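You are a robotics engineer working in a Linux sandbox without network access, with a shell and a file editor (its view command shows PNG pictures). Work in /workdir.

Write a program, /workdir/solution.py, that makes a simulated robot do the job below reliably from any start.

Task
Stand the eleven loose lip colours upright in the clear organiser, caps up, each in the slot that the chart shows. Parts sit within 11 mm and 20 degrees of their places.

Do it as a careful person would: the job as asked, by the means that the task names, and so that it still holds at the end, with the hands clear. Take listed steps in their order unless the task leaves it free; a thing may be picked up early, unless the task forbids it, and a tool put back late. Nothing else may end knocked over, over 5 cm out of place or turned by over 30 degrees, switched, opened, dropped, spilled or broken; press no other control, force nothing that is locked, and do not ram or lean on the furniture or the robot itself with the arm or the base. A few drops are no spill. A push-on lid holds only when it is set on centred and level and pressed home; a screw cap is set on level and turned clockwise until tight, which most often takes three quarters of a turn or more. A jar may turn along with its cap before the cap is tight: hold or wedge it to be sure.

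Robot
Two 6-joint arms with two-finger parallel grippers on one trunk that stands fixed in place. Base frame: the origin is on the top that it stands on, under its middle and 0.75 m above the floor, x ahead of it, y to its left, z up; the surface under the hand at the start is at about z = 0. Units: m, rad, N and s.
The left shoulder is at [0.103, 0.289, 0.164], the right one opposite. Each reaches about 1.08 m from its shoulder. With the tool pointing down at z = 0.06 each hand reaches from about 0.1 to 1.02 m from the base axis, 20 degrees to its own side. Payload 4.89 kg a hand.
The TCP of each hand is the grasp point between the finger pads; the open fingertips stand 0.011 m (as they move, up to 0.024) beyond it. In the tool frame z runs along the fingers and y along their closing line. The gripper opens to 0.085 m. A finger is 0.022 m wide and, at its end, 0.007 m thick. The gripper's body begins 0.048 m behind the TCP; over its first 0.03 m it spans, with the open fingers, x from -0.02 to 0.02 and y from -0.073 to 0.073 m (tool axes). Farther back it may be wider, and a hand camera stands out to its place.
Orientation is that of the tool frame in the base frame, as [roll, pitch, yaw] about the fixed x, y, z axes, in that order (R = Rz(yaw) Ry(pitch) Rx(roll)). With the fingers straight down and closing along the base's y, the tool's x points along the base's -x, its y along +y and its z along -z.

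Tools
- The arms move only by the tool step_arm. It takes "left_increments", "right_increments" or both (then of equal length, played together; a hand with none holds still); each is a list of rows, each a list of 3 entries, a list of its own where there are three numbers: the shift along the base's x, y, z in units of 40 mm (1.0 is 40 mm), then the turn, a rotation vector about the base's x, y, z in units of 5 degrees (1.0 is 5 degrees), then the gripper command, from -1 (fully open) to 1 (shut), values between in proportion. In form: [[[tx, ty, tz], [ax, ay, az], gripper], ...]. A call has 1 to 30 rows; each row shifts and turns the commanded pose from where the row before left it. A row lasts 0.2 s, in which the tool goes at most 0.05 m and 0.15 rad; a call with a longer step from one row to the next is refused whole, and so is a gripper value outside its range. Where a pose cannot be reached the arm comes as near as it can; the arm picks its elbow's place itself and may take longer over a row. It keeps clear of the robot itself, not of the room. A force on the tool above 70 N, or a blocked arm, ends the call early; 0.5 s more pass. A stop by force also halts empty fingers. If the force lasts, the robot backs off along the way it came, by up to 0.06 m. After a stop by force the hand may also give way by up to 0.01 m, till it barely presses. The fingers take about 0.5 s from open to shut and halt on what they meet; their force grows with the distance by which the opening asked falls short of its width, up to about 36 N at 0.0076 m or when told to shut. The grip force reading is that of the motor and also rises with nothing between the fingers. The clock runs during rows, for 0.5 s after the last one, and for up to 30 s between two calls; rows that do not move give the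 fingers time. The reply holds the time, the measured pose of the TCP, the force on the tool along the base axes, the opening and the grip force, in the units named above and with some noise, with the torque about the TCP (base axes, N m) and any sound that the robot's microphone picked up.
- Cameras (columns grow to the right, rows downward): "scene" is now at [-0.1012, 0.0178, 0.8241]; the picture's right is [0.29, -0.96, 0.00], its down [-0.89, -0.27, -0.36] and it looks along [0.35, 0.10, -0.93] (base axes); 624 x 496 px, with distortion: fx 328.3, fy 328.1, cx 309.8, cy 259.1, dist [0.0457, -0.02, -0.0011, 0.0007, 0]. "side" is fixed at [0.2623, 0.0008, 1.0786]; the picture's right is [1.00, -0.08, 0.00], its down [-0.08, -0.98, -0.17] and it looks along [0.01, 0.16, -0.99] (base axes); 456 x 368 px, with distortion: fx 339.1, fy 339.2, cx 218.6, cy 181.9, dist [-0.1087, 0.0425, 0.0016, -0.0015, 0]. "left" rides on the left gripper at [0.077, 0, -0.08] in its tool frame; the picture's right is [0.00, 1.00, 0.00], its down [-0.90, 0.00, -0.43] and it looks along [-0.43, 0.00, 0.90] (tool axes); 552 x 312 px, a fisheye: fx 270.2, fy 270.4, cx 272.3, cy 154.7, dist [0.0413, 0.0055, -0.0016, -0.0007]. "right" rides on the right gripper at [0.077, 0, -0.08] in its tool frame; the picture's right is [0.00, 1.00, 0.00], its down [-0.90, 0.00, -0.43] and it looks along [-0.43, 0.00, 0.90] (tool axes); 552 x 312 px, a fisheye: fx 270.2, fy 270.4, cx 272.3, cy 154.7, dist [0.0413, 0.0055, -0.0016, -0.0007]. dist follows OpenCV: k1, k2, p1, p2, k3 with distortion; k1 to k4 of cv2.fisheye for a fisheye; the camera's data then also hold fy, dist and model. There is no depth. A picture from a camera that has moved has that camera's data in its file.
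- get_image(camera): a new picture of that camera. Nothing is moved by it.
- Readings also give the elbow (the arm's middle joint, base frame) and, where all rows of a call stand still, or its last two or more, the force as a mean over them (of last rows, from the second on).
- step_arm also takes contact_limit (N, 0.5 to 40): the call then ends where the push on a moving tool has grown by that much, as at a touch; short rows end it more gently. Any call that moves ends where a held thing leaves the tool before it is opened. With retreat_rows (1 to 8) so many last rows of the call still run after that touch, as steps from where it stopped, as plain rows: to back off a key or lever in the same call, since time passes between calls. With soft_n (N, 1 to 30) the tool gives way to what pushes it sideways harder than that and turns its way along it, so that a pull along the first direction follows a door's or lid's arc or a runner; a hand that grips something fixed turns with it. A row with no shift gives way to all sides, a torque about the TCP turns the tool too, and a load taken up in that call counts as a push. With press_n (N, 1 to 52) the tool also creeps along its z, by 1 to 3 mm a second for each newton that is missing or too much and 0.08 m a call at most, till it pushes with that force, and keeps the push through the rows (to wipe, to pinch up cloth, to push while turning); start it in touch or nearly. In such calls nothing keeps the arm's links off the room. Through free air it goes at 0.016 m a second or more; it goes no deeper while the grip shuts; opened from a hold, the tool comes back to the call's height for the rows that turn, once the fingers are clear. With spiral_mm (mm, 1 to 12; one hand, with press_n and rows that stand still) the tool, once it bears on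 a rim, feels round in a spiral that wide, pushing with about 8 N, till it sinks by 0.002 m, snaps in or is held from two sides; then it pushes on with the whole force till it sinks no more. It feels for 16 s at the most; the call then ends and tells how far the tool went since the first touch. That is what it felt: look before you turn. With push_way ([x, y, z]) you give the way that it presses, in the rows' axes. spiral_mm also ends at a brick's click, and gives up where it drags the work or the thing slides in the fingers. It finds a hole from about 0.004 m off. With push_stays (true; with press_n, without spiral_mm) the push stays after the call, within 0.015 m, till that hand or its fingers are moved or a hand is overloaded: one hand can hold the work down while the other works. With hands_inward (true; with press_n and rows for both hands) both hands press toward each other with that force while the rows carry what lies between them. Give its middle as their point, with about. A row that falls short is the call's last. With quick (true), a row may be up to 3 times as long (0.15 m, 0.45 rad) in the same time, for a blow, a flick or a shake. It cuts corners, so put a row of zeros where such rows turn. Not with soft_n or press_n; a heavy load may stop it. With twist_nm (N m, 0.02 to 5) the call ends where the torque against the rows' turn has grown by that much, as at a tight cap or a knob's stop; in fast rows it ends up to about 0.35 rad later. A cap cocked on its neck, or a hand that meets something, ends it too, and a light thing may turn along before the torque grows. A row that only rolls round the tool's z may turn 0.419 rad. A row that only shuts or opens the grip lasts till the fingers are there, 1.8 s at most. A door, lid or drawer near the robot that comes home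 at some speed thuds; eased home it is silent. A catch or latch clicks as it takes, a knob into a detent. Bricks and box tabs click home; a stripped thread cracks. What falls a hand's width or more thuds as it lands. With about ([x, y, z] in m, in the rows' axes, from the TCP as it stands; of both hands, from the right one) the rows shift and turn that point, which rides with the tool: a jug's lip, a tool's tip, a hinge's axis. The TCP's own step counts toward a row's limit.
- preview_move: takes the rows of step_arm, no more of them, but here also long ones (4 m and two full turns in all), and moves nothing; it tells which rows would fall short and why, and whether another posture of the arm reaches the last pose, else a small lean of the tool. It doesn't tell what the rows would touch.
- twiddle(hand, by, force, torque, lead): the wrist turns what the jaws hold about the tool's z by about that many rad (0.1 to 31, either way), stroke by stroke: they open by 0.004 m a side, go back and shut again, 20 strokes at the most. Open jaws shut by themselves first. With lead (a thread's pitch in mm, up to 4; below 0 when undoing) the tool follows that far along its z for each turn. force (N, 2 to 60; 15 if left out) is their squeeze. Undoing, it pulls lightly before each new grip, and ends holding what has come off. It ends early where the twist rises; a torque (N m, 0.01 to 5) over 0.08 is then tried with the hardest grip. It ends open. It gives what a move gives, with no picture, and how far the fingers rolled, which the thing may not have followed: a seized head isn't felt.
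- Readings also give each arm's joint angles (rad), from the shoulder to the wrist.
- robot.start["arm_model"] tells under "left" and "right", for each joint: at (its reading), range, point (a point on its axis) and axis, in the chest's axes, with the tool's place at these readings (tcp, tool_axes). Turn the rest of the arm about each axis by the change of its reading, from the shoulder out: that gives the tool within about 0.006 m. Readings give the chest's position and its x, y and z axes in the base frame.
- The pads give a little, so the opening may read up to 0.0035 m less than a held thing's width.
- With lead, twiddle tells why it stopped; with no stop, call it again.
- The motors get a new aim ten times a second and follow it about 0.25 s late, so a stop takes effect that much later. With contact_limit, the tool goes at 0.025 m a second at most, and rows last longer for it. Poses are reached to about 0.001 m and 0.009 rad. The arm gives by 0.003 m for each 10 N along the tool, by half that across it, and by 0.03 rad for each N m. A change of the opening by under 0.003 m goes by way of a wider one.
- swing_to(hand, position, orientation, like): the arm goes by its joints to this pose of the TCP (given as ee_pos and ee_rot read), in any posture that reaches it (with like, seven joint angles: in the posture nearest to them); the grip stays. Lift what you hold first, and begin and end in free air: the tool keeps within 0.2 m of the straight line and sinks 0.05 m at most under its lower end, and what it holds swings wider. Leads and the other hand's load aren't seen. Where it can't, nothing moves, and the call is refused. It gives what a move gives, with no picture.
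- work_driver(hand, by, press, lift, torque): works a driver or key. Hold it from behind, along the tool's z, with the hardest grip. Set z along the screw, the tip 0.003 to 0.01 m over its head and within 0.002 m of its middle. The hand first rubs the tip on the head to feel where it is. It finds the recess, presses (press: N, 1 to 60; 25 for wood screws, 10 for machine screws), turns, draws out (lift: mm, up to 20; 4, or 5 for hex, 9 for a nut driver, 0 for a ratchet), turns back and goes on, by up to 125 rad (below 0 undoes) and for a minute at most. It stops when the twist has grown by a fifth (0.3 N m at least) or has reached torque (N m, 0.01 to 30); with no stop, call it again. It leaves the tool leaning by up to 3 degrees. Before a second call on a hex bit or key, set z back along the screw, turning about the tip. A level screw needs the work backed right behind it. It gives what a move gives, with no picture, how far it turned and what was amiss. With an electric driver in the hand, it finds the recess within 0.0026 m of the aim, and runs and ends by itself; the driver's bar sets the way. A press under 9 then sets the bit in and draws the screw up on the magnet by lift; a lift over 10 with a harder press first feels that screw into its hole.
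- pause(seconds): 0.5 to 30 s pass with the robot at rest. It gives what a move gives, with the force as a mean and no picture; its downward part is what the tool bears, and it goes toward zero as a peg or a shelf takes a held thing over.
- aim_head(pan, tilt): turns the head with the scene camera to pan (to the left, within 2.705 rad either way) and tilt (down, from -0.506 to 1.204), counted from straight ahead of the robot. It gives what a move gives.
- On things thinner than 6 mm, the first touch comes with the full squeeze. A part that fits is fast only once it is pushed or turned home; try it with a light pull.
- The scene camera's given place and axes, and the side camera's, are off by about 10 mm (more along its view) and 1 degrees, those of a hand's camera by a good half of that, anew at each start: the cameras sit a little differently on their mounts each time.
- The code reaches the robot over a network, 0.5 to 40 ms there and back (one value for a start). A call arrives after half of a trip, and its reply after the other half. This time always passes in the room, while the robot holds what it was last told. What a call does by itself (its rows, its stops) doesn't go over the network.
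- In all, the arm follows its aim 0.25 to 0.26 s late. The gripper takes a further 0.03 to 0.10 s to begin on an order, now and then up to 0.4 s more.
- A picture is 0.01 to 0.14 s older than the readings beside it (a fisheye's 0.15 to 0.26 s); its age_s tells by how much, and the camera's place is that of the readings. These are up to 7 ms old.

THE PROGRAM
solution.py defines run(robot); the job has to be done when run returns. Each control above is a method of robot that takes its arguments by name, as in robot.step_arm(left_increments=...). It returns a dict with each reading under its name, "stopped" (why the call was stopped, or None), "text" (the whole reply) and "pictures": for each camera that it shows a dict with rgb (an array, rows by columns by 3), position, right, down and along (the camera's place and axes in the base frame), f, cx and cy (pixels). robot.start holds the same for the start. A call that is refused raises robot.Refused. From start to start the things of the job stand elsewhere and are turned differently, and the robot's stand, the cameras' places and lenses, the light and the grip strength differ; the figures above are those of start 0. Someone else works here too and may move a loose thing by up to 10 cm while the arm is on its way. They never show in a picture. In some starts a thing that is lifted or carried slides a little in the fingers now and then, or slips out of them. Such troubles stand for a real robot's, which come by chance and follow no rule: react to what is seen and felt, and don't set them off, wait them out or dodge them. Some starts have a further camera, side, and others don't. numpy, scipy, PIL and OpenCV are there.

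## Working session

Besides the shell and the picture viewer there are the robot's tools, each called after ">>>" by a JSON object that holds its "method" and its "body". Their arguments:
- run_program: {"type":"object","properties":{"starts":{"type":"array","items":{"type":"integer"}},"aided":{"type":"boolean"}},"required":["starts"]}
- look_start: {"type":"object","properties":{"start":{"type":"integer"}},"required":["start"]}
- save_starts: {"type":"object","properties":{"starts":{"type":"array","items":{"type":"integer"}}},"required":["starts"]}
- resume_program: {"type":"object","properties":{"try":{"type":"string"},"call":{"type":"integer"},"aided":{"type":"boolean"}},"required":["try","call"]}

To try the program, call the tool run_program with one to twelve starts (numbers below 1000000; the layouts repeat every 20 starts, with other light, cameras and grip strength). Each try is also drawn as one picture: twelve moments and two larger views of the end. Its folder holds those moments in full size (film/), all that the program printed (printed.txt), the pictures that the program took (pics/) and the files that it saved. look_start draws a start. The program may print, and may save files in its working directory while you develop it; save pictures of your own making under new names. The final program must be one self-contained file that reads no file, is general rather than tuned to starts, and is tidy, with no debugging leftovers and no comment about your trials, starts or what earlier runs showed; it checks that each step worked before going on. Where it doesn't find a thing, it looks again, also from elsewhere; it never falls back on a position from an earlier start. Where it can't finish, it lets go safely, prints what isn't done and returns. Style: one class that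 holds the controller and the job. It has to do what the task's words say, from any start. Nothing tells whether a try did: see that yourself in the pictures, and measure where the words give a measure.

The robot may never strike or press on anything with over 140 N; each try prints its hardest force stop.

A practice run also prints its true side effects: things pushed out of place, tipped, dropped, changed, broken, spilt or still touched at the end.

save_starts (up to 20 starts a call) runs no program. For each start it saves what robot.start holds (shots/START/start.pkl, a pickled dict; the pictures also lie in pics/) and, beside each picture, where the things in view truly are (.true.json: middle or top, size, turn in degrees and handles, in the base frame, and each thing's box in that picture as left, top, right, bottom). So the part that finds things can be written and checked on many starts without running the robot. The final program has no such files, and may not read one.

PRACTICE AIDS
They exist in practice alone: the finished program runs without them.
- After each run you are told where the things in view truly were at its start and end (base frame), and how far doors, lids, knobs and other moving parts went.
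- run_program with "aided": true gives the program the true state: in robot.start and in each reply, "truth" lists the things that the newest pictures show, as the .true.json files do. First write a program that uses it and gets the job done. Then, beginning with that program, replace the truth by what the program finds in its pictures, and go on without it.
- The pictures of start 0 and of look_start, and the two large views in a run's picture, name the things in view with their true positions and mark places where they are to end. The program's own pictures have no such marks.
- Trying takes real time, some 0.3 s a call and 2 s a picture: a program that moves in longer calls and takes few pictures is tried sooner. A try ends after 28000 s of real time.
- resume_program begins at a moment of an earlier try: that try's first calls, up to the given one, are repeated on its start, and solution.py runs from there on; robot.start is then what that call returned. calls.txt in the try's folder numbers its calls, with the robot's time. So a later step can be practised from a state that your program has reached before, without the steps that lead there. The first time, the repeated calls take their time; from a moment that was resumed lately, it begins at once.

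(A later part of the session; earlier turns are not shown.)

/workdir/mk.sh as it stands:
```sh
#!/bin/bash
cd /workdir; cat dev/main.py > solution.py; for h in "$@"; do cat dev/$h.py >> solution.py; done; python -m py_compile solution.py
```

>>> {"method": "run_program", "body": {"starts": [100,101,102,103,104,105,106,107,108,109,110,111], "aided": false}}

```text
start 100: the program ran to its end; ended at 720 s after 486 calls; force stops 0; side effects: none; picture: runs/025_start100/film.png
truly, at the start (base frame, m): slim nude lip gloss middle [0.263, -0.059, 0.007], turned -83.0 degrees; coral lip gloss middle [0.273, -0.154, 0.007], turned -78.0 degrees; spare mauve lip gloss middle [0.226, 0.137, 0.008], turned -103.0 degrees; rose lip gloss middle [0.243, 0.231, 0.007], turned -79.0 degrees; grey lip gloss middle [0.273, 0.089, 0.008], turned -81.0 degrees; lilac lip gloss middle [0.226, -0.218, 0.008], turned -109.0 degrees; black lipstick middle [0.215, 0.032, 0.014], turned 130.0 degrees; blush pink lip gloss middle [0.244, -0.101, 0.009], turned -89.0 degrees; yellow lip gloss middle [0.23, 0.285, 0.011], turned -98.0 degrees; spare cherry lip gloss middle [0.258, -0.014, 0.008], turned -83.0 degrees; red and white lipstick middle [0.336, 0.19, 0.015], turned -33.0 degrees; mint pen cap middle [0.566, 0.371, 0.13], turned -59.0 degrees; grey-blue click pen button middle [0.598, 0.376, 0.168], slid to -0.0 (shut 0.0, open 0.005); green-capped pen cap middle [0.552, 0.342, 0.123], turned -59.0 degrees; short black pen cap middle [0.581, 0.375, 0.123], turned -58.0 degrees; grey-capped pen cap middle [0.557, 0.326, 0.119], turned -59.0 degrees
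truly, at the end (base frame, m): slim nude lip gloss middle [0.374, 0.002, 0.05], turned 74.0 degrees; coral lip gloss middle [0.372, -0.027, 0.042], turned 55.0 degrees; spare mauve lip gloss middle [0.374, -0.052, 0.045], turned 57.0 degrees; rose lip gloss middle [0.374, -0.077, 0.043], turned 78.0 degrees; grey lip gloss middle [0.375, -0.104, 0.03], turned 126.0 degrees; lilac lip gloss middle [0.375, -0.128, 0.044], turned 130.0 degrees; black lipstick middle [0.348, 0.0, 0.017], turned 125.0 degrees; blush pink lip gloss middle [0.348, -0.025, 0.033], turned 136.0 degrees; yellow lip gloss middle [0.348, -0.051, 0.032], turned 133.0 degrees; spare cherry lip gloss middle [0.349, -0.104, 0.04], turned 77.0 degrees; red and white lipstick middle [0.348, -0.129, 0.018], turned -83.0 degrees; slim nude lip gloss wand middle [0.374, 0.002, 0.079], turned 74.0 degrees; beige square lip gloss wand middle [0.426, 0.0, 0.103], turned -90.0 degrees; plum lip gloss wand middle [0.427, -0.022, 0.103], turned -90.0 degrees; square dusty pink lip gloss wand middle [0.4, -0.001, 0.079], turned -90.0 degrees; dark teal lip gloss wand middle [0.427, -0.047, 0.103], turned -90.0 degrees
truly, parts that move: grey-blue click pen button slides from 0 (shut) to 5 (open) mm: -0 at the start, -0 to -0 on the way, -0 at the end; white and lime pen button slides from 0 (shut) to 5 (open) mm: -0 at the start, -0 to -0 on the way, -0 at the end
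All eleven stand in their slots.

start 101: the program ran to its end; ended at 783 s after 532 calls; force stops 0; side effects: none; picture: runs/025_start101/film.png
truly, at the start (base frame, m): slim nude lip gloss middle [0.222, -0.071, 0.007], turned -90.0 degrees; coral lip gloss middle [0.205, -0.154, 0.007], turned -89.0 degrees; spare mauve lip gloss middle [0.219, 0.124, 0.008], turned -85.0 degrees; rose lip gloss middle [0.186, 0.223, 0.007], turned -106.0 degrees; grey lip gloss middle [0.265, 0.084, 0.008], turned -92.0 degrees; lilac lip gloss middle [0.225, -0.202, 0.008], turned -95.0 degrees; black lipstick middle [0.169, 0.028, 0.014], turned 179.0 degrees; blush pink lip gloss middle [0.232, -0.114, 0.009], turned -92.0 degrees; yellow lip gloss middle [0.173, 0.282, 0.011], turned -82.0 degrees; spare cherry lip gloss middle [0.192, -0.027, 0.008], turned -94.0 degrees; red and white lipstick middle [0.296, 0.16, 0.015], turned -29.0 degrees; grey-blue click pen button middle [0.548, 0.376, 0.168], slid to -0.0 (shut 0.0, open 0.005); white and lime pen button middle [0.564, 0.363, 0.166], slid to -0.0 (shut 0.0, open 0.005); mint pen cap middle [0.516, 0.371, 0.13], turned -59.0 degrees; gold pen cap middle [0.568, 0.346, 0.148], turned -59.0 degrees; short black pen cap middle [0.531, 0.375, 0.123], turned -58.0 degrees
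truly, at the end (base frame, m): slim nude lip gloss middle [0.325, 0.001, 0.05], turned 74.0 degrees; coral lip gloss middle [0.325, -0.026, 0.042], turned 55.0 degrees; spare mauve lip gloss middle [0.325, -0.052, 0.045], turned 55.0 degrees; rose lip gloss middle [0.325, -0.078, 0.043], turned 90.0 degrees; grey lip gloss middle [0.326, -0.105, 0.03], turned 124.0 degrees; lilac lip gloss middle [0.326, -0.13, 0.044], turned 130.0 degrees; black lipstick middle [0.299, 0.0, 0.017], turned -171.0 degrees; blush pink lip gloss middle [0.298, -0.025, 0.033], turned 135.0 degrees; yellow lip gloss middle [0.299, -0.051, 0.032], turned 134.0 degrees; spare cherry lip gloss middle [0.3, -0.104, 0.04], turned -19.0 degrees; red and white lipstick middle [0.3, -0.131, 0.018], turned -74.0 degrees; slim nude lip gloss wand middle [0.325, 0.001, 0.079], turned 74.0 degrees; beige square lip gloss wand middle [0.377, 0.0, 0.103], turned -90.0 degrees; plum lip gloss wand middle [0.377, -0.022, 0.103], turned -90.0 degrees; square dusty pink lip gloss wand middle [0.351, -0.001, 0.079], turned -90.0 degrees; dark teal lip gloss wand middle [0.377, -0.047, 0.103], turned -90.0 degrees
truly, parts that move: grey-blue click pen button slides from 0 (shut) to 5 (open) mm: -0 at the start, -0 to -0 on the way, -0 at the end; white and lime pen button slides from 0 (shut) to 5 (open) mm: -0 at the start, -0 to -0 on the way, -0 at the end
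Trouble: the rose gloss left the fingers
Trouble: the rose gloss left the fingers
Trouble: the cherry gloss left the fingers
All eleven stand in their slots.

start 102: the program ran to its end; ended at 710 s after 476 calls; force stops 0; side effects: none; picture: runs/025_start102/film.png
truly, at the start (base frame, m): slim nude lip gloss middle [0.262, -0.115, 0.007], turned -87.0 degrees; coral lip gloss middle [0.255, -0.215, 0.007], turned -90.0 degrees; spare mauve lip gloss middle [0.24, 0.082, 0.008], turned -96.0 degrees; rose lip gloss middle [0.228, 0.172, 0.007], turned -92.0 degrees; grey lip gloss middle [0.284, 0.026, 0.008], turned -102.0 degrees; lilac lip gloss middle [0.251, -0.26, 0.008], turned -97.0 degrees; black lipstick middle [0.241, -0.024, 0.014], turned 109.0 degrees; blush pink lip gloss middle [0.272, -0.157, 0.009], turned -97.0 degrees; yellow lip gloss middle [0.222, 0.224, 0.011], turned -92.0 degrees; spare cherry lip gloss middle [0.261, -0.079, 0.008], turned -96.0 degrees; red and white lipstick middle [0.318, 0.208, 0.015], turned 109.0 degrees; grey-blue click pen button middle [0.598, 0.326, 0.168], slid to -0.0 (shut 0.0, open 0.005); white and lime pen button middle [0.614, 0.313, 0.166], slid to -0.0 (shut 0.0, open 0.005); mint pen cap middle [0.566, 0.321, 0.13], turned -59.0 degrees; gold pen cap middle [0.618, 0.296, 0.148], turned -59.0 degrees; short black pen cap middle [0.581, 0.325, 0.123], turned -58.0 degrees
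truly, at the end (base frame, m): slim nude lip gloss middle [0.373, -0.05, 0.05], turned 77.0 degrees; coral lip gloss middle [0.375, -0.077, 0.042], turned 56.0 degrees; spare mauve lip gloss middle [0.375, -0.102, 0.045], turned 56.0 degrees; rose lip gloss middle [0.375, -0.128, 0.043], turned 90.0 degrees; grey lip gloss middle [0.376, -0.156, 0.03], turned 126.0 degrees; lilac lip gloss middle [0.377, -0.181, 0.044], turned 130.0 degrees; black lipstick middle [0.348, -0.049, 0.017], turned 119.0 degrees; blush pink lip gloss middle [0.349, -0.076, 0.033], turned 130.0 degrees; yellow lip gloss middle [0.349, -0.102, 0.032], turned 136.0 degrees; spare cherry lip gloss middle [0.35, -0.156, 0.04], turned 71.0 degrees; red and white lipstick middle [0.349, -0.181, 0.018], turned 59.0 degrees; slim nude lip gloss wand middle [0.373, -0.05, 0.079], turned 77.0 degrees; beige square lip gloss wand middle [0.426, -0.05, 0.103], turned -90.0 degrees; plum lip gloss wand middle [0.427, -0.072, 0.103], turned -90.0 degrees; square dusty pink lip gloss wand middle [0.4, -0.051, 0.079], turned -90.0 degrees; dark teal lip gloss wand middle [0.427, -0.097, 0.103], turned -90.0 degrees
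truly, parts that move: grey-blue click pen button slides from 0 (shut) to 5 (open) mm: -0 at the start, -0 to -0 on the way, -0 at the end; white and lime pen button slides from 0 (shut) to 5 (open) mm: -0 at the start, -0 to -0 on the way, -0 at the end
All eleven stand in their slots.

start 103: the program ran to its end; ended at 712 s after 483 calls; force stops 0; side effects: none; picture: runs/025_start103/film.png
truly, at the start (base frame, m): slim nude lip gloss middle [0.195, -0.116, 0.007], turned -90.0 degrees; coral lip gloss middle [0.214, -0.21, 0.007], turned -92.0 degrees; spare mauve lip gloss middle [0.195, 0.076, 0.008], turned -90.0 degrees; rose lip gloss middle [0.185, 0.172, 0.007], turned -91.0 degrees; grey lip gloss middle [0.228, 0.038, 0.008], turned -93.0 degrees; lilac lip gloss middle [0.186, -0.245, 0.008], turned -88.0 degrees; black lipstick middle [0.127, -0.024, 0.014], turned -34.0 degrees; blush pink lip gloss middle [0.173, -0.162, 0.009], turned -94.0 degrees; yellow lip gloss middle [0.188, 0.238, 0.011], turned -94.0 degrees; spare cherry lip gloss middle [0.228, -0.076, 0.008], turned -108.0 degrees; red and white lipstick middle [0.27, 0.16, 0.015], turned 95.0 degrees; grey-blue click pen button middle [0.548, 0.327, 0.168], slid to -0.0 (shut 0.0, open 0.005); white and lime pen button middle [0.564, 0.313, 0.166], slid to -0.0 (shut 0.0, open 0.005); mint pen cap middle [0.516, 0.321, 0.13], turned -59.0 degrees; green-capped pen cap middle [0.502, 0.292, 0.123], turned -59.0 degrees; gold pen cap middle [0.568, 0.296, 0.148], turned -59.0 degrees
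truly, at the end (base frame, m): slim nude lip gloss middle [0.324, -0.049, 0.05], turned 74.0 degrees; coral lip gloss middle [0.323, -0.076, 0.042], turned 56.0 degrees; spare mauve lip gloss middle [0.324, -0.102, 0.045], turned 56.0 degrees; rose lip gloss middle [0.325, -0.127, 0.043], turned 88.0 degrees; grey lip gloss middle [0.325, -0.154, 0.03], turned 131.0 degrees; lilac lip gloss middle [0.327, -0.18, 0.044], turned 130.0 degrees; black lipstick middle [0.298, -0.052, 0.017], turned -9.0 degrees; blush pink lip gloss middle [0.299, -0.076, 0.033], turned 142.0 degrees; yellow lip gloss middle [0.299, -0.102, 0.032], turned 135.0 degrees; spare cherry lip gloss middle [0.299, -0.155, 0.04], turned 71.0 degrees; red and white lipstick middle [0.3, -0.181, 0.018], turned 60.0 degrees; slim nude lip gloss wand middle [0.324, -0.049, 0.079], turned 74.0 degrees; beige square lip gloss wand middle [0.377, -0.05, 0.103], turned -90.0 degrees; plum lip gloss wand middle [0.377, -0.072, 0.103], turned -90.0 degrees; square dusty pink lip gloss wand middle [0.351, -0.051, 0.079], turned -90.0 degrees; dark teal lip gloss wand middle [0.377, -0.097, 0.103], turned -90.0 degrees
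truly, parts that move: grey-blue click pen button slides from 0 (shut) to 5 (open) mm: -0 at the start, -0 to -0 on the way, -0 at the end; white and lime pen button slides from 0 (shut) to 5 (open) mm: -0 at the start, -0 to -0 on the way, -0 at the end
All eleven stand in their slots.

start 104: the program ran to its end; ended at 726 s after 491 calls; force stops 0; side effects: none; picture: runs/025_start104/film.png
truly, at the start (base frame, m): slim nude lip gloss middle [0.266, -0.113, 0.007], turned -88.0 degrees; coral lip gloss middle [0.228, -0.204, 0.007], turned -85.0 degrees; spare mauve lip gloss middle [0.234, 0.082, 0.008], turned -108.0 degrees; rose lip gloss middle [0.232, 0.151, 0.007], turned -121.0 degrees; grey lip gloss middle [0.277, 0.031, 0.008], turned -95.0 degrees; lilac lip gloss middle [0.269, -0.256, 0.008], turned -100.0 degrees; black lipstick middle [0.266, -0.014, 0.014], turned -157.0 degrees; blush pink lip gloss middle [0.251, -0.16, 0.009], turned -86.0 degrees; yellow lip gloss middle [0.24, 0.239, 0.011], turned -87.0 degrees; spare cherry lip gloss middle [0.248, -0.064, 0.008], turned -90.0 degrees; red and white lipstick middle [0.35, 0.132, 0.015], turned 19.0 degrees; grey-blue click pen button middle [0.598, 0.326, 0.168], slid to -0.0 (shut 0.0, open 0.005); white and lime pen button middle [0.614, 0.313, 0.166], slid to -0.0 (shut 0.0, open 0.005); gold pen cap middle [0.618, 0.296, 0.148], turned -59.0 degrees; black gel pen cap middle [0.615, 0.28, 0.138], turned -59.0 degrees; mint pen cap middle [0.566, 0.321, 0.13], turned -59.0 degrees
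truly, at the end (base frame, m): slim nude lip gloss middle [0.372, -0.051, 0.05], turned 76.0 degrees; coral lip gloss middle [0.372, -0.077, 0.042], turned 55.0 degrees; spare mauve lip gloss middle [0.375, -0.103, 0.045], turned 57.0 degrees; rose lip gloss middle [0.375, -0.129, 0.043], turned 90.0 degrees; grey lip gloss middle [0.376, -0.156, 0.03], turned 126.0 degrees; lilac lip gloss middle [0.377, -0.181, 0.044], turned 131.0 degrees; black lipstick middle [0.349, -0.05, 0.017], turned -162.0 degrees; blush pink lip gloss middle [0.347, -0.076, 0.033], turned 135.0 degrees; yellow lip gloss middle [0.348, -0.102, 0.032], turned 134.0 degrees; spare cherry lip gloss middle [0.349, -0.154, 0.04], turned 69.0 degrees; red and white lipstick middle [0.35, -0.18, 0.018], turned -1.0 degrees; slim nude lip gloss wand middle [0.372, -0.051, 0.079], turned 76.0 degrees; beige square lip gloss wand middle [0.427, -0.05, 0.103], turned -90.0 degrees; plum lip gloss wand middle [0.427, -0.072, 0.103], turned -90.0 degrees; square dusty pink lip gloss wand middle [0.401, -0.051, 0.079], turned -90.0 degrees; dark teal lip gloss wand middle [0.427, -0.097, 0.103], turned -90.0 degrees
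truly, parts that move: grey-blue click pen button slides from 0 (shut) to 5 (open) mm: -0 at the start, -0 to -0 on the way, -0 at the end; white and lime pen button slides from 0 (shut) to 5 (open) mm: -0 at the start, -0 to -0 on the way, -0 at the end
All eleven stand in their slots.

start 105: the program ran to its end; ended at 709 s after 466 calls; force stops 0; side effects: none; picture: runs/025_start105/film.png
truly, at the start (base frame, m): slim nude lip gloss middle [0.274, -0.166, 0.007], turned -107.0 degrees; coral lip gloss middle [0.266, -0.256, 0.007], turned -75.0 degrees; spare mauve lip gloss middle [0.251, 0.034, 0.008], turned -85.0 degrees; rose lip gloss middle [0.246, 0.109, 0.007], turned -112.0 degrees; grey lip gloss middle [0.233, -0.032, 0.008], turned -106.0 degrees; lilac lip gloss middle [0.258, -0.313, 0.008], turned -91.0 degrees; black lipstick middle [0.302, -0.057, 0.014], turned 52.0 degrees; blush pink lip gloss middle [0.28, -0.215, 0.009], turned -89.0 degrees; yellow lip gloss middle [0.216, 0.186, 0.011], turned -83.0 degrees; spare cherry lip gloss middle [0.26, -0.114, 0.008], turned -92.0 degrees; red and white lipstick middle [0.349, 0.171, 0.015], turned -46.0 degrees; white and lime pen button middle [0.614, 0.263, 0.166], slid to -0.0 (shut 0.0, open 0.005); grey-blue click pen button middle [0.598, 0.276, 0.168], slid to -0.0 (shut 0.0, open 0.005); brick-red lip gloss wand middle [0.428, -0.23, 0.095], turned -90.0 degrees; gold pen cap middle [0.618, 0.246, 0.148], turned -59.0 degrees; pink rosette lip gloss wand middle [0.427, -0.174, 0.102], turned -90.0 degrees
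truly, at the end (base frame, m): slim nude lip gloss middle [0.374, -0.101, 0.05], turned 77.0 degrees; coral lip gloss middle [0.374, -0.126, 0.042], turned 55.0 degrees; spare mauve lip gloss middle [0.375, -0.153, 0.045], turned 57.0 degrees; rose lip gloss middle [0.375, -0.178, 0.043], turned 88.0 degrees; grey lip gloss middle [0.376, -0.205, 0.03], turned 127.0 degrees; lilac lip gloss middle [0.377, -0.23, 0.044], turned 130.0 degrees; black lipstick middle [0.349, -0.098, 0.017], turned 47.0 degrees; blush pink lip gloss middle [0.349, -0.126, 0.033], turned 134.0 degrees; yellow lip gloss middle [0.349, -0.153, 0.032], turned 134.0 degrees; spare cherry lip gloss middle [0.349, -0.205, 0.04], turned 72.0 degrees; red and white lipstick middle [0.351, -0.229, 0.018], turned -81.0 degrees; slim nude lip gloss wand middle [0.374, -0.101, 0.079], turned 77.0 degrees; beige square lip gloss wand middle [0.427, -0.1, 0.103], turned -90.0 degrees; plum lip gloss wand middle [0.427, -0.122, 0.103], turned -90.0 degrees; square dusty pink lip gloss wand middle [0.401, -0.101, 0.079], turned -90.0 degrees; dark teal lip gloss wand middle [0.427, -0.147, 0.103], turned -90.0 degrees
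truly, parts that move: white and lime pen button slides from 0 (shut) to 5 (open) mm: -0 at the start, -0 to -0 on the way, -0 at the end; grey-blue click pen button slides from 0 (shut) to 5 (open) mm: -0 at the start, -0 to -0 on the way, -0 at the end
All eleven stand in their slots.

start 106: the program ran to its end; ended at 721 s after 469 calls; force stops 0; side effects: none; picture: runs/025_start106/film.png
truly, at the start (base frame, m): slim nude lip gloss middle [0.256, -0.11, 0.007], turned -91.0 degrees; coral lip gloss middle [0.227, -0.2, 0.007], turned -88.0 degrees; spare mauve lip gloss middle [0.255, 0.089, 0.008], turned -94.0 degrees; rose lip gloss middle [0.245, 0.158, 0.007], turned -93.0 degrees; grey lip gloss middle [0.29, 0.025, 0.008], turned -89.0 degrees; lilac lip gloss middle [0.267, -0.248, 0.008], turned -91.0 degrees; black lipstick middle [0.232, -0.021, 0.014], turned -176.0 degrees; blush pink lip gloss middle [0.283, -0.153, 0.009], turned -86.0 degrees; yellow lip gloss middle [0.236, 0.221, 0.011], turned -83.0 degrees; spare cherry lip gloss middle [0.225, -0.071, 0.008], turned -83.0 degrees; red and white lipstick middle [0.418, 0.249, 0.015], turned -104.0 degrees; grey-blue click pen button middle [0.598, 0.326, 0.168], slid to -0.0 (shut 0.0, open 0.005); green-capped pen cap middle [0.552, 0.292, 0.123], turned -59.0 degrees; mint pen cap middle [0.566, 0.321, 0.13], turned -59.0 degrees; white and lime pen button middle [0.614, 0.313, 0.166], slid to -0.0 (shut 0.0, open 0.005); grey-capped pen cap middle [0.557, 0.276, 0.119], turned -59.0 degrees
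truly, at the end (base frame, m): slim nude lip gloss middle [0.374, -0.05, 0.05], turned 74.0 degrees; coral lip gloss middle [0.374, -0.076, 0.042], turned 57.0 degrees; spare mauve lip gloss middle [0.375, -0.103, 0.045], turned 55.0 degrees; rose lip gloss middle [0.376, -0.129, 0.043], turned 87.0 degrees; grey lip gloss middle [0.375, -0.155, 0.03], turned 124.0 degrees; lilac lip gloss middle [0.376, -0.179, 0.044], turned 129.0 degrees; black lipstick middle [0.348, -0.05, 0.017], turned -166.0 degrees; blush pink lip gloss middle [0.348, -0.075, 0.033], turned 137.0 degrees; yellow lip gloss middle [0.35, -0.103, 0.032], turned 137.0 degrees; spare cherry lip gloss middle [0.349, -0.155, 0.04], turned 71.0 degrees; red and white lipstick middle [0.351, -0.181, 0.018], turned -154.0 degrees; slim nude lip gloss wand middle [0.374, -0.05, 0.079], turned 74.0 degrees; beige square lip gloss wand middle [0.427, -0.05, 0.103], turned -90.0 degrees; plum lip gloss wand middle [0.427, -0.072, 0.103], turned -90.0 degrees; square dusty pink lip gloss wand middle [0.401, -0.051, 0.079], turned -90.0 degrees; dark teal lip gloss wand middle [0.427, -0.097, 0.103], turned -90.0 degrees
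truly, parts that move: grey-blue click pen button slides from 0 (shut) to 5 (open) mm: -0 at the start, -0 to -0 on the way, -0 at the end; white and lime pen button slides from 0 (shut) to 5 (open) mm: -0 at the start, -0 to -0 on the way, -0 at the end
All eleven stand in their slots.

start 107: the program ran to its end; ended at 711 s after 479 calls; force stops 0; side effects: none; picture: runs/025_start107/film.png
truly, at the start (base frame, m): slim nude lip gloss middle [0.251, -0.102, 0.007], turned -94.0 degrees; coral lip gloss middle [0.237, -0.206, 0.007], turned -94.0 degrees; spare mauve lip gloss middle [0.238, 0.093, 0.008], turned -97.0 degrees; rose lip gloss middle [0.239, 0.167, 0.007], turned -117.0 degrees; grey lip gloss middle [0.233, 0.026, 0.008], turned -80.0 degrees; lilac lip gloss middle [0.27, -0.248, 0.008], turned -89.0 degrees; black lipstick middle [0.288, -0.008, 0.014], turned 6.0 degrees; blush pink lip gloss middle [0.284, -0.162, 0.009], turned -98.0 degrees; yellow lip gloss middle [0.234, 0.233, 0.011], turned -88.0 degrees; spare cherry lip gloss middle [0.258, -0.064, 0.008], turned -87.0 degrees; red and white lipstick middle [0.414, 0.187, 0.015], turned -95.0 degrees; dark teal lip gloss wand middle [0.427, -0.097, 0.103], turned -90.0 degrees; pink rosette lip gloss wand middle [0.427, -0.124, 0.102], turned -90.0 degrees; plum lip gloss wand middle [0.427, -0.072, 0.103], turned -90.0 degrees; beige square lip gloss wand middle [0.427, -0.05, 0.103], turned -90.0 degrees; brick-red lip gloss wand middle [0.428, -0.18, 0.095], turned -90.0 degrees
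truly, at the end (base frame, m): slim nude lip gloss middle [0.373, -0.049, 0.05], turned 78.0 degrees; coral lip gloss middle [0.372, -0.075, 0.042], turned 56.0 degrees; spare mauve lip gloss middle [0.374, -0.102, 0.045], turned 56.0 degrees; rose lip gloss middle [0.375, -0.129, 0.043], turned 74.0 degrees; grey lip gloss middle [0.376, -0.155, 0.03], turned 126.0 degrees; lilac lip gloss middle [0.377, -0.179, 0.044], turned 131.0 degrees; black lipstick middle [0.349, -0.05, 0.017], turned 1.0 degrees; blush pink lip gloss middle [0.348, -0.076, 0.033], turned 135.0 degrees; yellow lip gloss middle [0.348, -0.101, 0.032], turned 134.0 degrees; spare cherry lip gloss middle [0.349, -0.154, 0.04], turned 72.0 degrees; red and white lipstick middle [0.349, -0.179, 0.018], turned -130.0 degrees; slim nude lip gloss wand middle [0.373, -0.049, 0.079], turned 78.0 degrees; beige square lip gloss wand middle [0.426, -0.05, 0.103], turned -90.0 degrees; plum lip gloss wand middle [0.426, -0.072, 0.103], turned -90.0 degrees; square dusty pink lip gloss wand middle [0.4, -0.051, 0.079], turned -90.0 degrees; dark teal lip gloss wand middle [0.427, -0.097, 0.103], turned -90.0 degrees
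truly, parts that move: grey-blue click pen button slides from 0 (shut) to 5 (open) mm: -0 at the start, -0 to -0 on the way, -0 at the end; white and lime pen button slides from 0 (shut) to 5 (open) mm: -0 at the start, -0 to -0 on the way, -0 at the end
All eleven stand in their slots.

start 108: the program ran to its end; ended at 715 s after 473 calls; force stops 0; side effects: none; picture: runs/025_start108/film.png
truly, at the start (base frame, m): slim nude lip gloss middle [0.272, -0.161, 0.007], turned -91.0 degrees; coral lip gloss middle [0.241, -0.263, 0.007], turned -92.0 degrees; spare mauve lip gloss middle [0.233, 0.036, 0.008], turned -94.0 degrees; rose lip gloss middle [0.243, 0.123, 0.007], turned -97.0 degrees; grey lip gloss middle [0.286, -0.01, 0.008], turned -84.0 degrees; lilac lip gloss middle [0.234, -0.325, 0.008], turned -117.0 degrees; black lipstick middle [0.239, -0.058, 0.014], turned 164.0 degrees; blush pink lip gloss middle [0.261, -0.215, 0.009], turned -102.0 degrees; yellow lip gloss middle [0.22, 0.166, 0.011], turned -92.0 degrees; spare cherry lip gloss middle [0.263, -0.119, 0.008], turned -102.0 degrees; red and white lipstick middle [0.343, 0.064, 0.015], turned 40.0 degrees; brick-red lip gloss wand middle [0.428, -0.23, 0.095], turned -90.0 degrees; pink rosette lip gloss wand middle [0.427, -0.174, 0.102], turned -90.0 degrees; dark teal lip gloss wand middle [0.427, -0.147, 0.103], turned -90.0 degrees; dove-topped lip gloss wand middle [0.428, -0.204, 0.093], turned -90.0 degrees; lilac highlighter pen cap middle [0.57, 0.215, 0.123], turned -58.0 degrees
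truly, at the end (base frame, m): slim nude lip gloss middle [0.374, -0.1, 0.05], turned 73.0 degrees; coral lip gloss middle [0.374, -0.126, 0.042], turned 61.0 degrees; spare mauve lip gloss middle [0.375, -0.151, 0.045], turned 56.0 degrees; rose lip gloss middle [0.375, -0.179, 0.043], turned 66.0 degrees; grey lip gloss middle [0.374, -0.203, 0.03], turned 124.0 degrees; lilac lip gloss middle [0.377, -0.231, 0.044], turned 130.0 degrees; black lipstick middle [0.348, -0.1, 0.017], turned 113.0 degrees; blush pink lip gloss middle [0.35, -0.126, 0.033], turned 24.0 degrees; yellow lip gloss middle [0.348, -0.153, 0.032], turned 83.0 degrees; spare cherry lip gloss middle [0.349, -0.205, 0.04], turned 76.0 degrees; red and white lipstick middle [0.349, -0.232, 0.018], turned 34.0 degrees; slim nude lip gloss wand middle [0.374, -0.1, 0.079], turned 73.0 degrees; beige square lip gloss wand middle [0.426, -0.101, 0.103], turned -90.0 degrees; plum lip gloss wand middle [0.426, -0.123, 0.103], turned -90.0 degrees; square dusty pink lip gloss wand middle [0.4, -0.101, 0.079], turned -90.0 degrees; dark teal lip gloss wand middle [0.427, -0.148, 0.103], turned -90.0 degrees
All eleven stand in their slots.

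start 109: the program ran to its end; ended at 727 s after 500 calls; force stops 0; side effects: none; picture: runs/025_start109/film.png
truly, at the start (base frame, m): slim nude lip gloss middle [0.237, -0.17, 0.007], turned -92.0 degrees; coral lip gloss middle [0.228, -0.266, 0.007], turned -79.0 degrees; spare mauve lip gloss middle [0.226, 0.036, 0.008], turned -93.0 degrees; rose lip gloss middle [0.232, 0.111, 0.007], turned -90.0 degrees; grey lip gloss middle [0.249, -0.024, 0.008], turned -98.0 degrees; lilac lip gloss middle [0.248, -0.326, 0.008], turned -88.0 degrees; black lipstick middle [0.27, -0.068, 0.014], turned 134.0 degrees; blush pink lip gloss middle [0.287, -0.217, 0.009], turned -79.0 degrees; yellow lip gloss middle [0.22, 0.164, 0.011], turned -91.0 degrees; spare cherry lip gloss middle [0.259, -0.13, 0.008], turned -101.0 degrees; red and white lipstick middle [0.326, 0.151, 0.015], turned 48.0 degrees; brick-red lip gloss wand middle [0.428, -0.23, 0.095], turned -90.0 degrees; pink rosette lip gloss wand middle [0.427, -0.174, 0.102], turned -90.0 degrees; dark teal lip gloss wand middle [0.427, -0.147, 0.103], turned -90.0 degrees; grey-blue click pen button middle [0.598, 0.276, 0.168], slid to -0.0 (shut 0.0, open 0.005); dove-topped lip gloss wand middle [0.428, -0.204, 0.093], turned -90.0 degrees
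truly, at the end (base frame, m): slim nude lip gloss middle [0.375, -0.1, 0.05], turned 81.0 degrees; coral lip gloss middle [0.373, -0.126, 0.042], turned 56.0 degrees; spare mauve lip gloss middle [0.374, -0.153, 0.045], turned 57.0 degrees; rose lip gloss middle [0.375, -0.178, 0.043], turned 103.0 degrees; grey lip gloss middle [0.376, -0.204, 0.03], turned 124.0 degrees; lilac lip gloss middle [0.376, -0.229, 0.044], turned 121.0 degrees; black lipstick middle [0.348, -0.1, 0.017], turned 144.0 degrees; blush pink lip gloss middle [0.349, -0.126, 0.033], turned 135.0 degrees; yellow lip gloss middle [0.348, -0.151, 0.032], turned 135.0 degrees; spare cherry lip gloss middle [0.35, -0.205, 0.04], turned 69.0 degrees; red and white lipstick middle [0.35, -0.23, 0.018], turned 13.0 degrees; slim nude lip gloss wand middle [0.375, -0.1, 0.079], turned 81.0 degrees; beige square lip gloss wand middle [0.427, -0.1, 0.103], turned -90.0 degrees; plum lip gloss wand middle [0.427, -0.122, 0.103], turned -90.0 degrees; square dusty pink lip gloss wand middle [0.401, -0.101, 0.079], turned -90.0 degrees; dark teal lip gloss wand middle [0.427, -0.147, 0.103], turned -90.0 degrees
truly, parts that move: grey-blue click pen button slides from 0 (shut) to 5 (open) mm: -0 at the start, -0 to -0 on the way, -0 at the end; white and lime pen button slides from 0 (shut) to 5 (open) mm: -0 at the start, -0 to -0 on the way, -0 at the end
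Trouble: the cherry gloss left the fingers
All eleven stand in their slots.

start 110: the program ran to its end; ended at 718 s after 479 calls; force stops 0; side effects: none; picture: runs/025_start110/film.png
truly, at the start (base frame, m): slim nude lip gloss middle [0.252, -0.116, 0.007], turned -93.0 degrees; coral lip gloss middle [0.241, -0.199, 0.007], turned -92.0 degrees; spare mauve lip gloss middle [0.23, 0.071, 0.008], turned -98.0 degrees; rose lip gloss middle [0.229, 0.171, 0.007], turned -96.0 degrees; grey lip gloss middle [0.23, 0.014, 0.008], turned -97.0 degrees; lilac lip gloss middle [0.253, -0.26, 0.008], turned -88.0 degrees; black lipstick middle [0.296, 0.004, 0.014], turned -28.0 degrees; blush pink lip gloss middle [0.239, -0.154, 0.009], turned -84.0 degrees; yellow lip gloss middle [0.224, 0.228, 0.011], turned -74.0 degrees; spare cherry lip gloss middle [0.283, -0.072, 0.008], turned -91.0 degrees; red and white lipstick middle [0.408, 0.259, 0.015], turned -170.0 degrees; grey-blue click pen button middle [0.598, 0.326, 0.168], slid to -0.0 (shut 0.0, open 0.005); white charger plug middle [0.573, 0.494, 0.087], turned -131.0 degrees; white and lime pen button middle [0.614, 0.313, 0.166], slid to -0.0 (shut 0.0, open 0.005); clear green box lid middle [0.592, 0.434, 0.073], turned to -0.0 degrees (shut 0.0, open 115.0); lamp head middle [0.55, 0.62, 0.153], turned to -0.1 degrees (shut -15.0, open 50.0)
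truly, at the end (base frame, m): slim nude lip gloss middle [0.373, -0.049, 0.05], turned 73.0 degrees; coral lip gloss middle [0.374, -0.076, 0.042], turned 56.0 degrees; spare mauve lip gloss middle [0.375, -0.102, 0.045], turned 57.0 degrees; rose lip gloss middle [0.374, -0.127, 0.043], turned 99.0 degrees; grey lip gloss middle [0.376, -0.155, 0.03], turned 124.0 degrees; lilac lip gloss middle [0.377, -0.18, 0.044], turned 130.0 degrees; black lipstick middle [0.348, -0.05, 0.017], turned -32.0 degrees; blush pink lip gloss middle [0.349, -0.076, 0.033], turned 135.0 degrees; yellow lip gloss middle [0.35, -0.104, 0.032], turned 136.0 degrees; spare cherry lip gloss middle [0.35, -0.154, 0.04], turned 69.0 degrees; red and white lipstick middle [0.349, -0.182, 0.018], turned 140.0 degrees; slim nude lip gloss wand middle [0.373, -0.049, 0.079], turned 73.0 degrees; beige square lip gloss wand middle [0.426, -0.051, 0.103], turned -90.0 degrees; plum lip gloss wand middle [0.427, -0.072, 0.103], turned -90.0 degrees; square dusty pink lip gloss wand middle [0.401, -0.051, 0.079], turned -90.0 degrees; dark teal lip gloss wand middle [0.427, -0.097, 0.103], turned -90.0 degrees
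truly, parts that move: grey-blue click pen button slides from 0 (shut) to 5 (open) mm: -0 at the start, -0 to -0 on the way, -0 at the end; white and lime pen button slides from 0 (shut) to 5 (open) mm: -0 at the start, -0 to -0 on the way, -0 at the end; clear green box lid turns from 0 (shut) to 115 (open) degrees: -0 at the start, -0 to -0 on the way, -0 at the end; lamp head turns from -15 (shut) to 50 (open) degrees: -0.1 at the start, -0.1 to -0.1 on the way, -0.1 at the end
All eleven stand in their slots.

start 111: the program ran to its end; ended at 736 s after 491 calls; force stops 0; side effects: none; picture: runs/025_start111/film.png
truly, at the start (base frame, m): slim nude lip gloss middle [0.186, -0.079, 0.007], turned -88.0 degrees; coral lip gloss middle [0.218, -0.169, 0.007], turned -98.0 degrees; spare mauve lip gloss middle [0.182, 0.13, 0.008], turned -98.0 degrees; rose lip gloss middle [0.195, 0.217, 0.007], turned -96.0 degrees; grey lip gloss middle [0.256, 0.065, 0.008], turned -90.0 degrees; lilac lip gloss middle [0.223, -0.214, 0.008], turned -90.0 degrees; black lipstick middle [0.166, 0.028, 0.014], turned 3.0 degrees; blush pink lip gloss middle [0.225, -0.12, 0.009], turned -88.0 degrees; yellow lip gloss middle [0.177, 0.267, 0.011], turned -82.0 degrees; spare cherry lip gloss middle [0.189, -0.024, 0.008], turned -97.0 degrees; red and white lipstick middle [0.253, 0.268, 0.015], turned 156.0 degrees; grey-blue click pen button middle [0.548, 0.376, 0.168], slid to -0.0 (shut 0.0, open 0.005); white and lime pen button middle [0.564, 0.363, 0.166], slid to -0.0 (shut 0.0, open 0.005); mint pen cap middle [0.516, 0.371, 0.13], turned -59.0 degrees; short black pen cap middle [0.531, 0.375, 0.123], turned -58.0 degrees; gold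 pen cap middle [0.568, 0.346, 0.148], turned -59.0 degrees
truly, at the end (base frame, m): slim nude lip gloss middle [0.323, 0.0, 0.05], turned 77.0 degrees; coral lip gloss middle [0.325, -0.027, 0.042], turned 58.0 degrees; spare mauve lip gloss middle [0.324, -0.053, 0.045], turned 54.0 degrees; rose lip gloss middle [0.325, -0.08, 0.043], turned 92.0 degrees; grey lip gloss middle [0.325, -0.104, 0.03], turned 124.0 degrees; lilac lip gloss middle [0.326, -0.13, 0.044], turned 130.0 degrees; black lipstick middle [0.297, -0.001, 0.017], turned -47.0 degrees; blush pink lip gloss middle [0.3, -0.026, 0.033], turned 25.0 degrees; yellow lip gloss middle [0.299, -0.053, 0.032], turned 81.0 degrees; spare cherry lip gloss middle [0.301, -0.105, 0.04], turned 71.0 degrees; red and white lipstick middle [0.299, -0.131, 0.018], turned 66.0 degrees; slim nude lip gloss wand middle [0.323, 0.0, 0.079], turned 77.0 degrees; beige square lip gloss wand middle [0.376, 0.0, 0.103], turned -90.0 degrees; plum lip gloss wand middle [0.377, -0.022, 0.103], turned -90.0 degrees; square dusty pink lip gloss wand middle [0.351, -0.001, 0.079], turned -90.0 degrees; dark teal lip gloss wand middle [0.377, -0.047, 0.103], turned -90.0 degrees
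truly, parts that move: grey-blue click pen button slides from 0 (shut) to 5 (open) mm: -0 at the start, -0 to -0 on the way, -0 at the end; white and lime pen button slides from 0 (shut) to 5 (open) mm: -0 at the start, -0 to -0 on the way, -0 at the end; lamp head turns from -15 (shut) to 50 (open) degrees: -0.1 at the start, -0.1 to -0.1 on the way, -0.1 at the end
All eleven stand in their slots.
```

View /workdir/runs/025_start101/film.png

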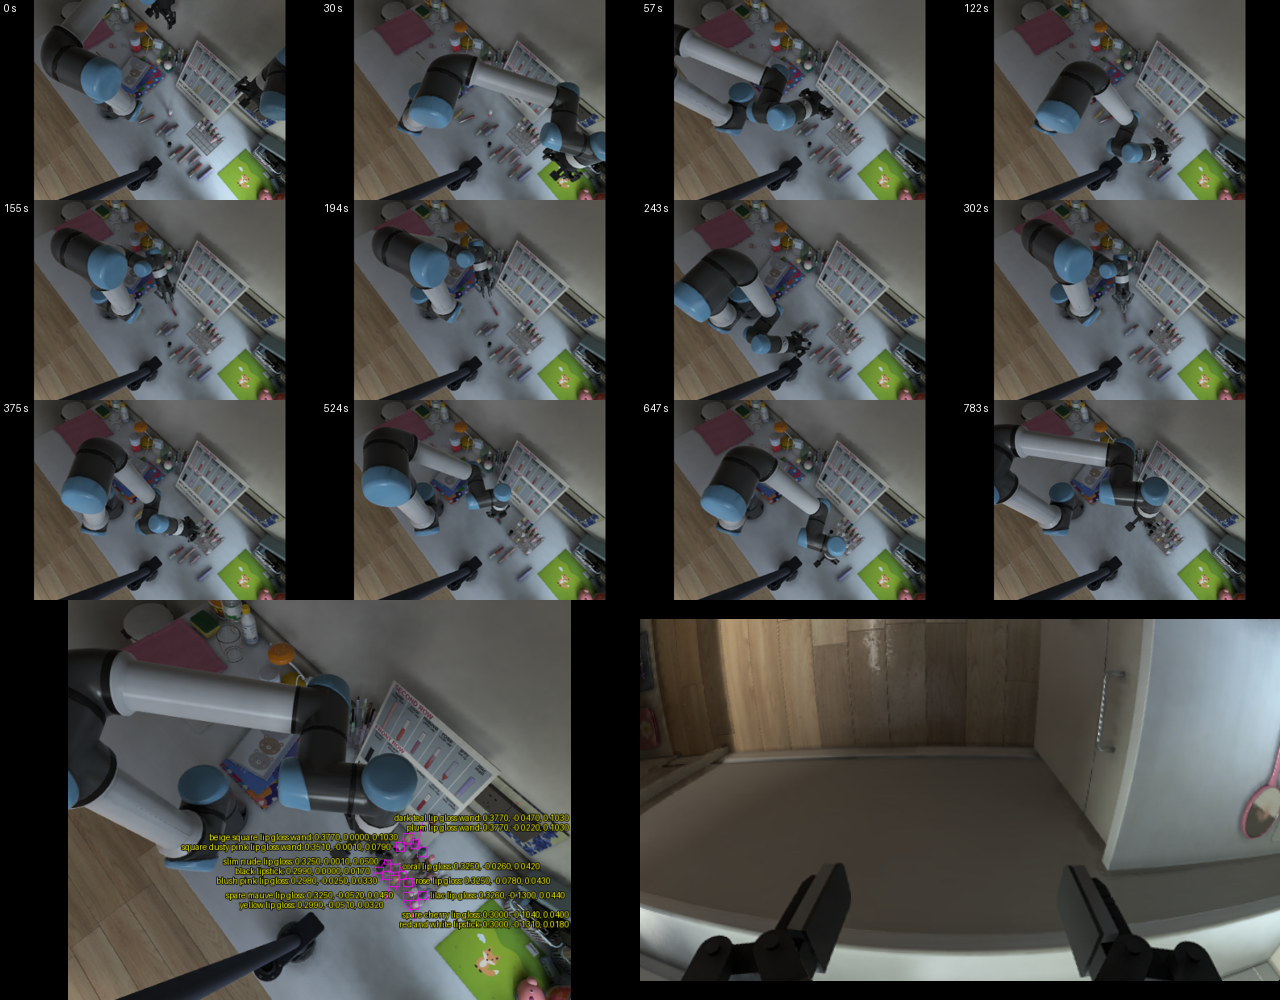

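```bash
cd /workdir; cp solution.py dev/final_v7.py; ls runs/025_start101; ls runs/025_start101/pics | tail -8; ls runs/025_start101/film; for s in runs/025_*; do echo $s $(grep -c Trouble $s/printed.txt) $(tail -1 $s/printed.txt); done
```

```text
calls.txt
film
film.png
pics
printed.txt
solution.py
565_left.json
565_left.png
569_left.json
569_left.png
573_left.json
573_left.png
577_left.json
577_left.png
00_0s.png
01_30s.png
02_57s.png
03_122s.png
04_155s.png
05_194s.png
06_243s.png
07_302s.png
08_375s.png
09_524s.png
10_647s.png
11_783s.png
runs/025_start100 0 All eleven stand in their slots.
runs/025_start101 3 All eleven stand in their slots.
runs/025_start102 0 All eleven stand in their slots.
runs/025_start103 0 All eleven stand in their slots.
runs/025_start104 0 All eleven stand in their slots.
runs/025_start105 0 All eleven stand in their slots.
runs/025_start106 0 All eleven stand in their slots.
runs/025_start107 0 All eleven stand in their slots.
runs/025_start108 0 All eleven stand in their slots.
runs/025_start109 1 All eleven stand in their slots.
runs/025_start110 0 All eleven stand in their slots.
runs/025_start111 0 All eleven stand in their slots.
```

```bash
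cd /workdir; python - <<'E'
import glob,cv2,numpy as np
ims=[]
for d in sorted(glob.glob('runs/025_*')):
    fs=sorted(glob.glob(d+'/pics/*_left.png')); im=cv2.imread(fs[-3]).astype(np.float32)
    im=np.clip(im*140/np.median(im),0,255).astype(np.uint8)[::-1,::-1][0:230,130:430]
    im=cv2.resize(im,None,fx=1.6,fy=1.6,interpolation=cv2.INTER_CUBIC); cv2.putText(im,d[-3:],(4,360),0,.7,(0,255,255),2); ims.append(im)
cv2.imwrite('tmp/final12.png',np.vstack([np.hstack(ims[i:i+3]) for i in range(0,12,3)]))
E
```

```text
(no output)
```

View /workdir/tmp/final12.png

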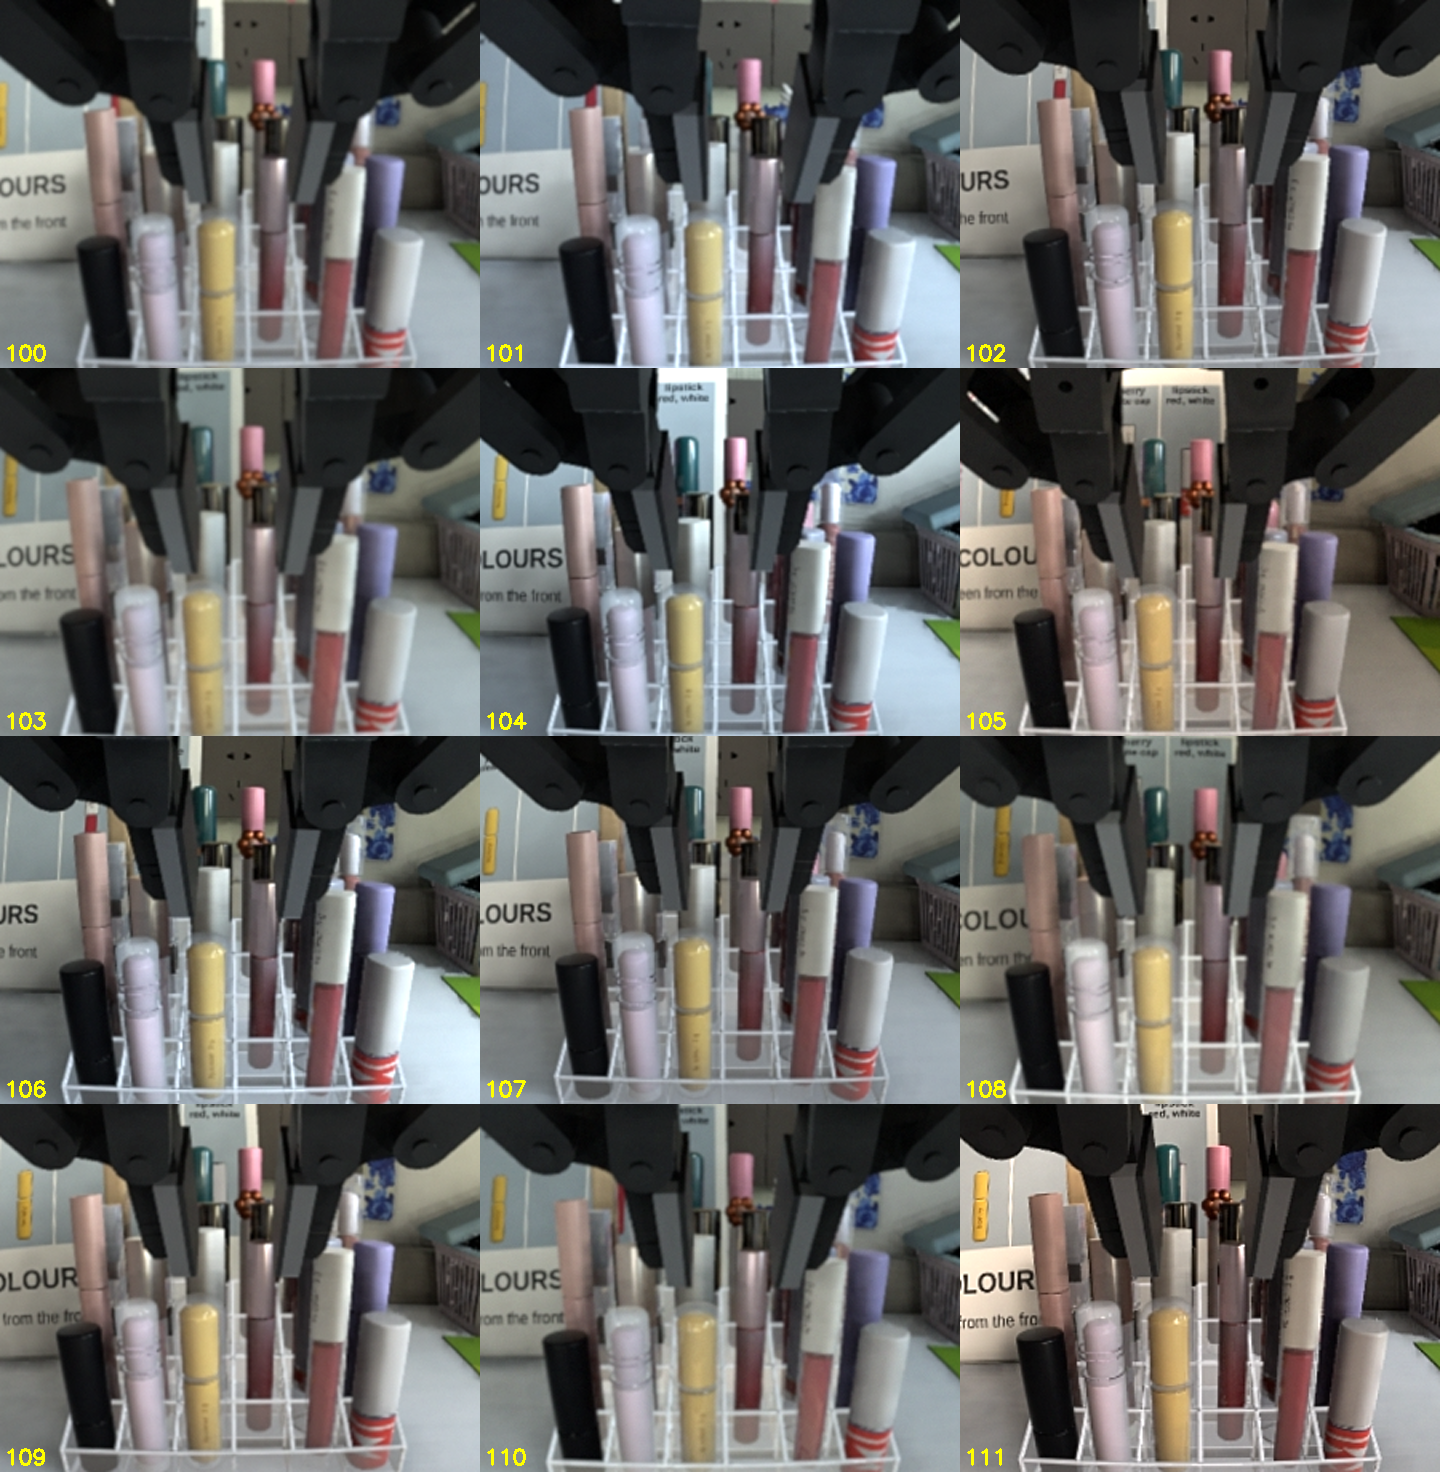

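```bash
cd /workdir; ./mk.sh hbase hrun hdrop
```

```text
(no output)
```

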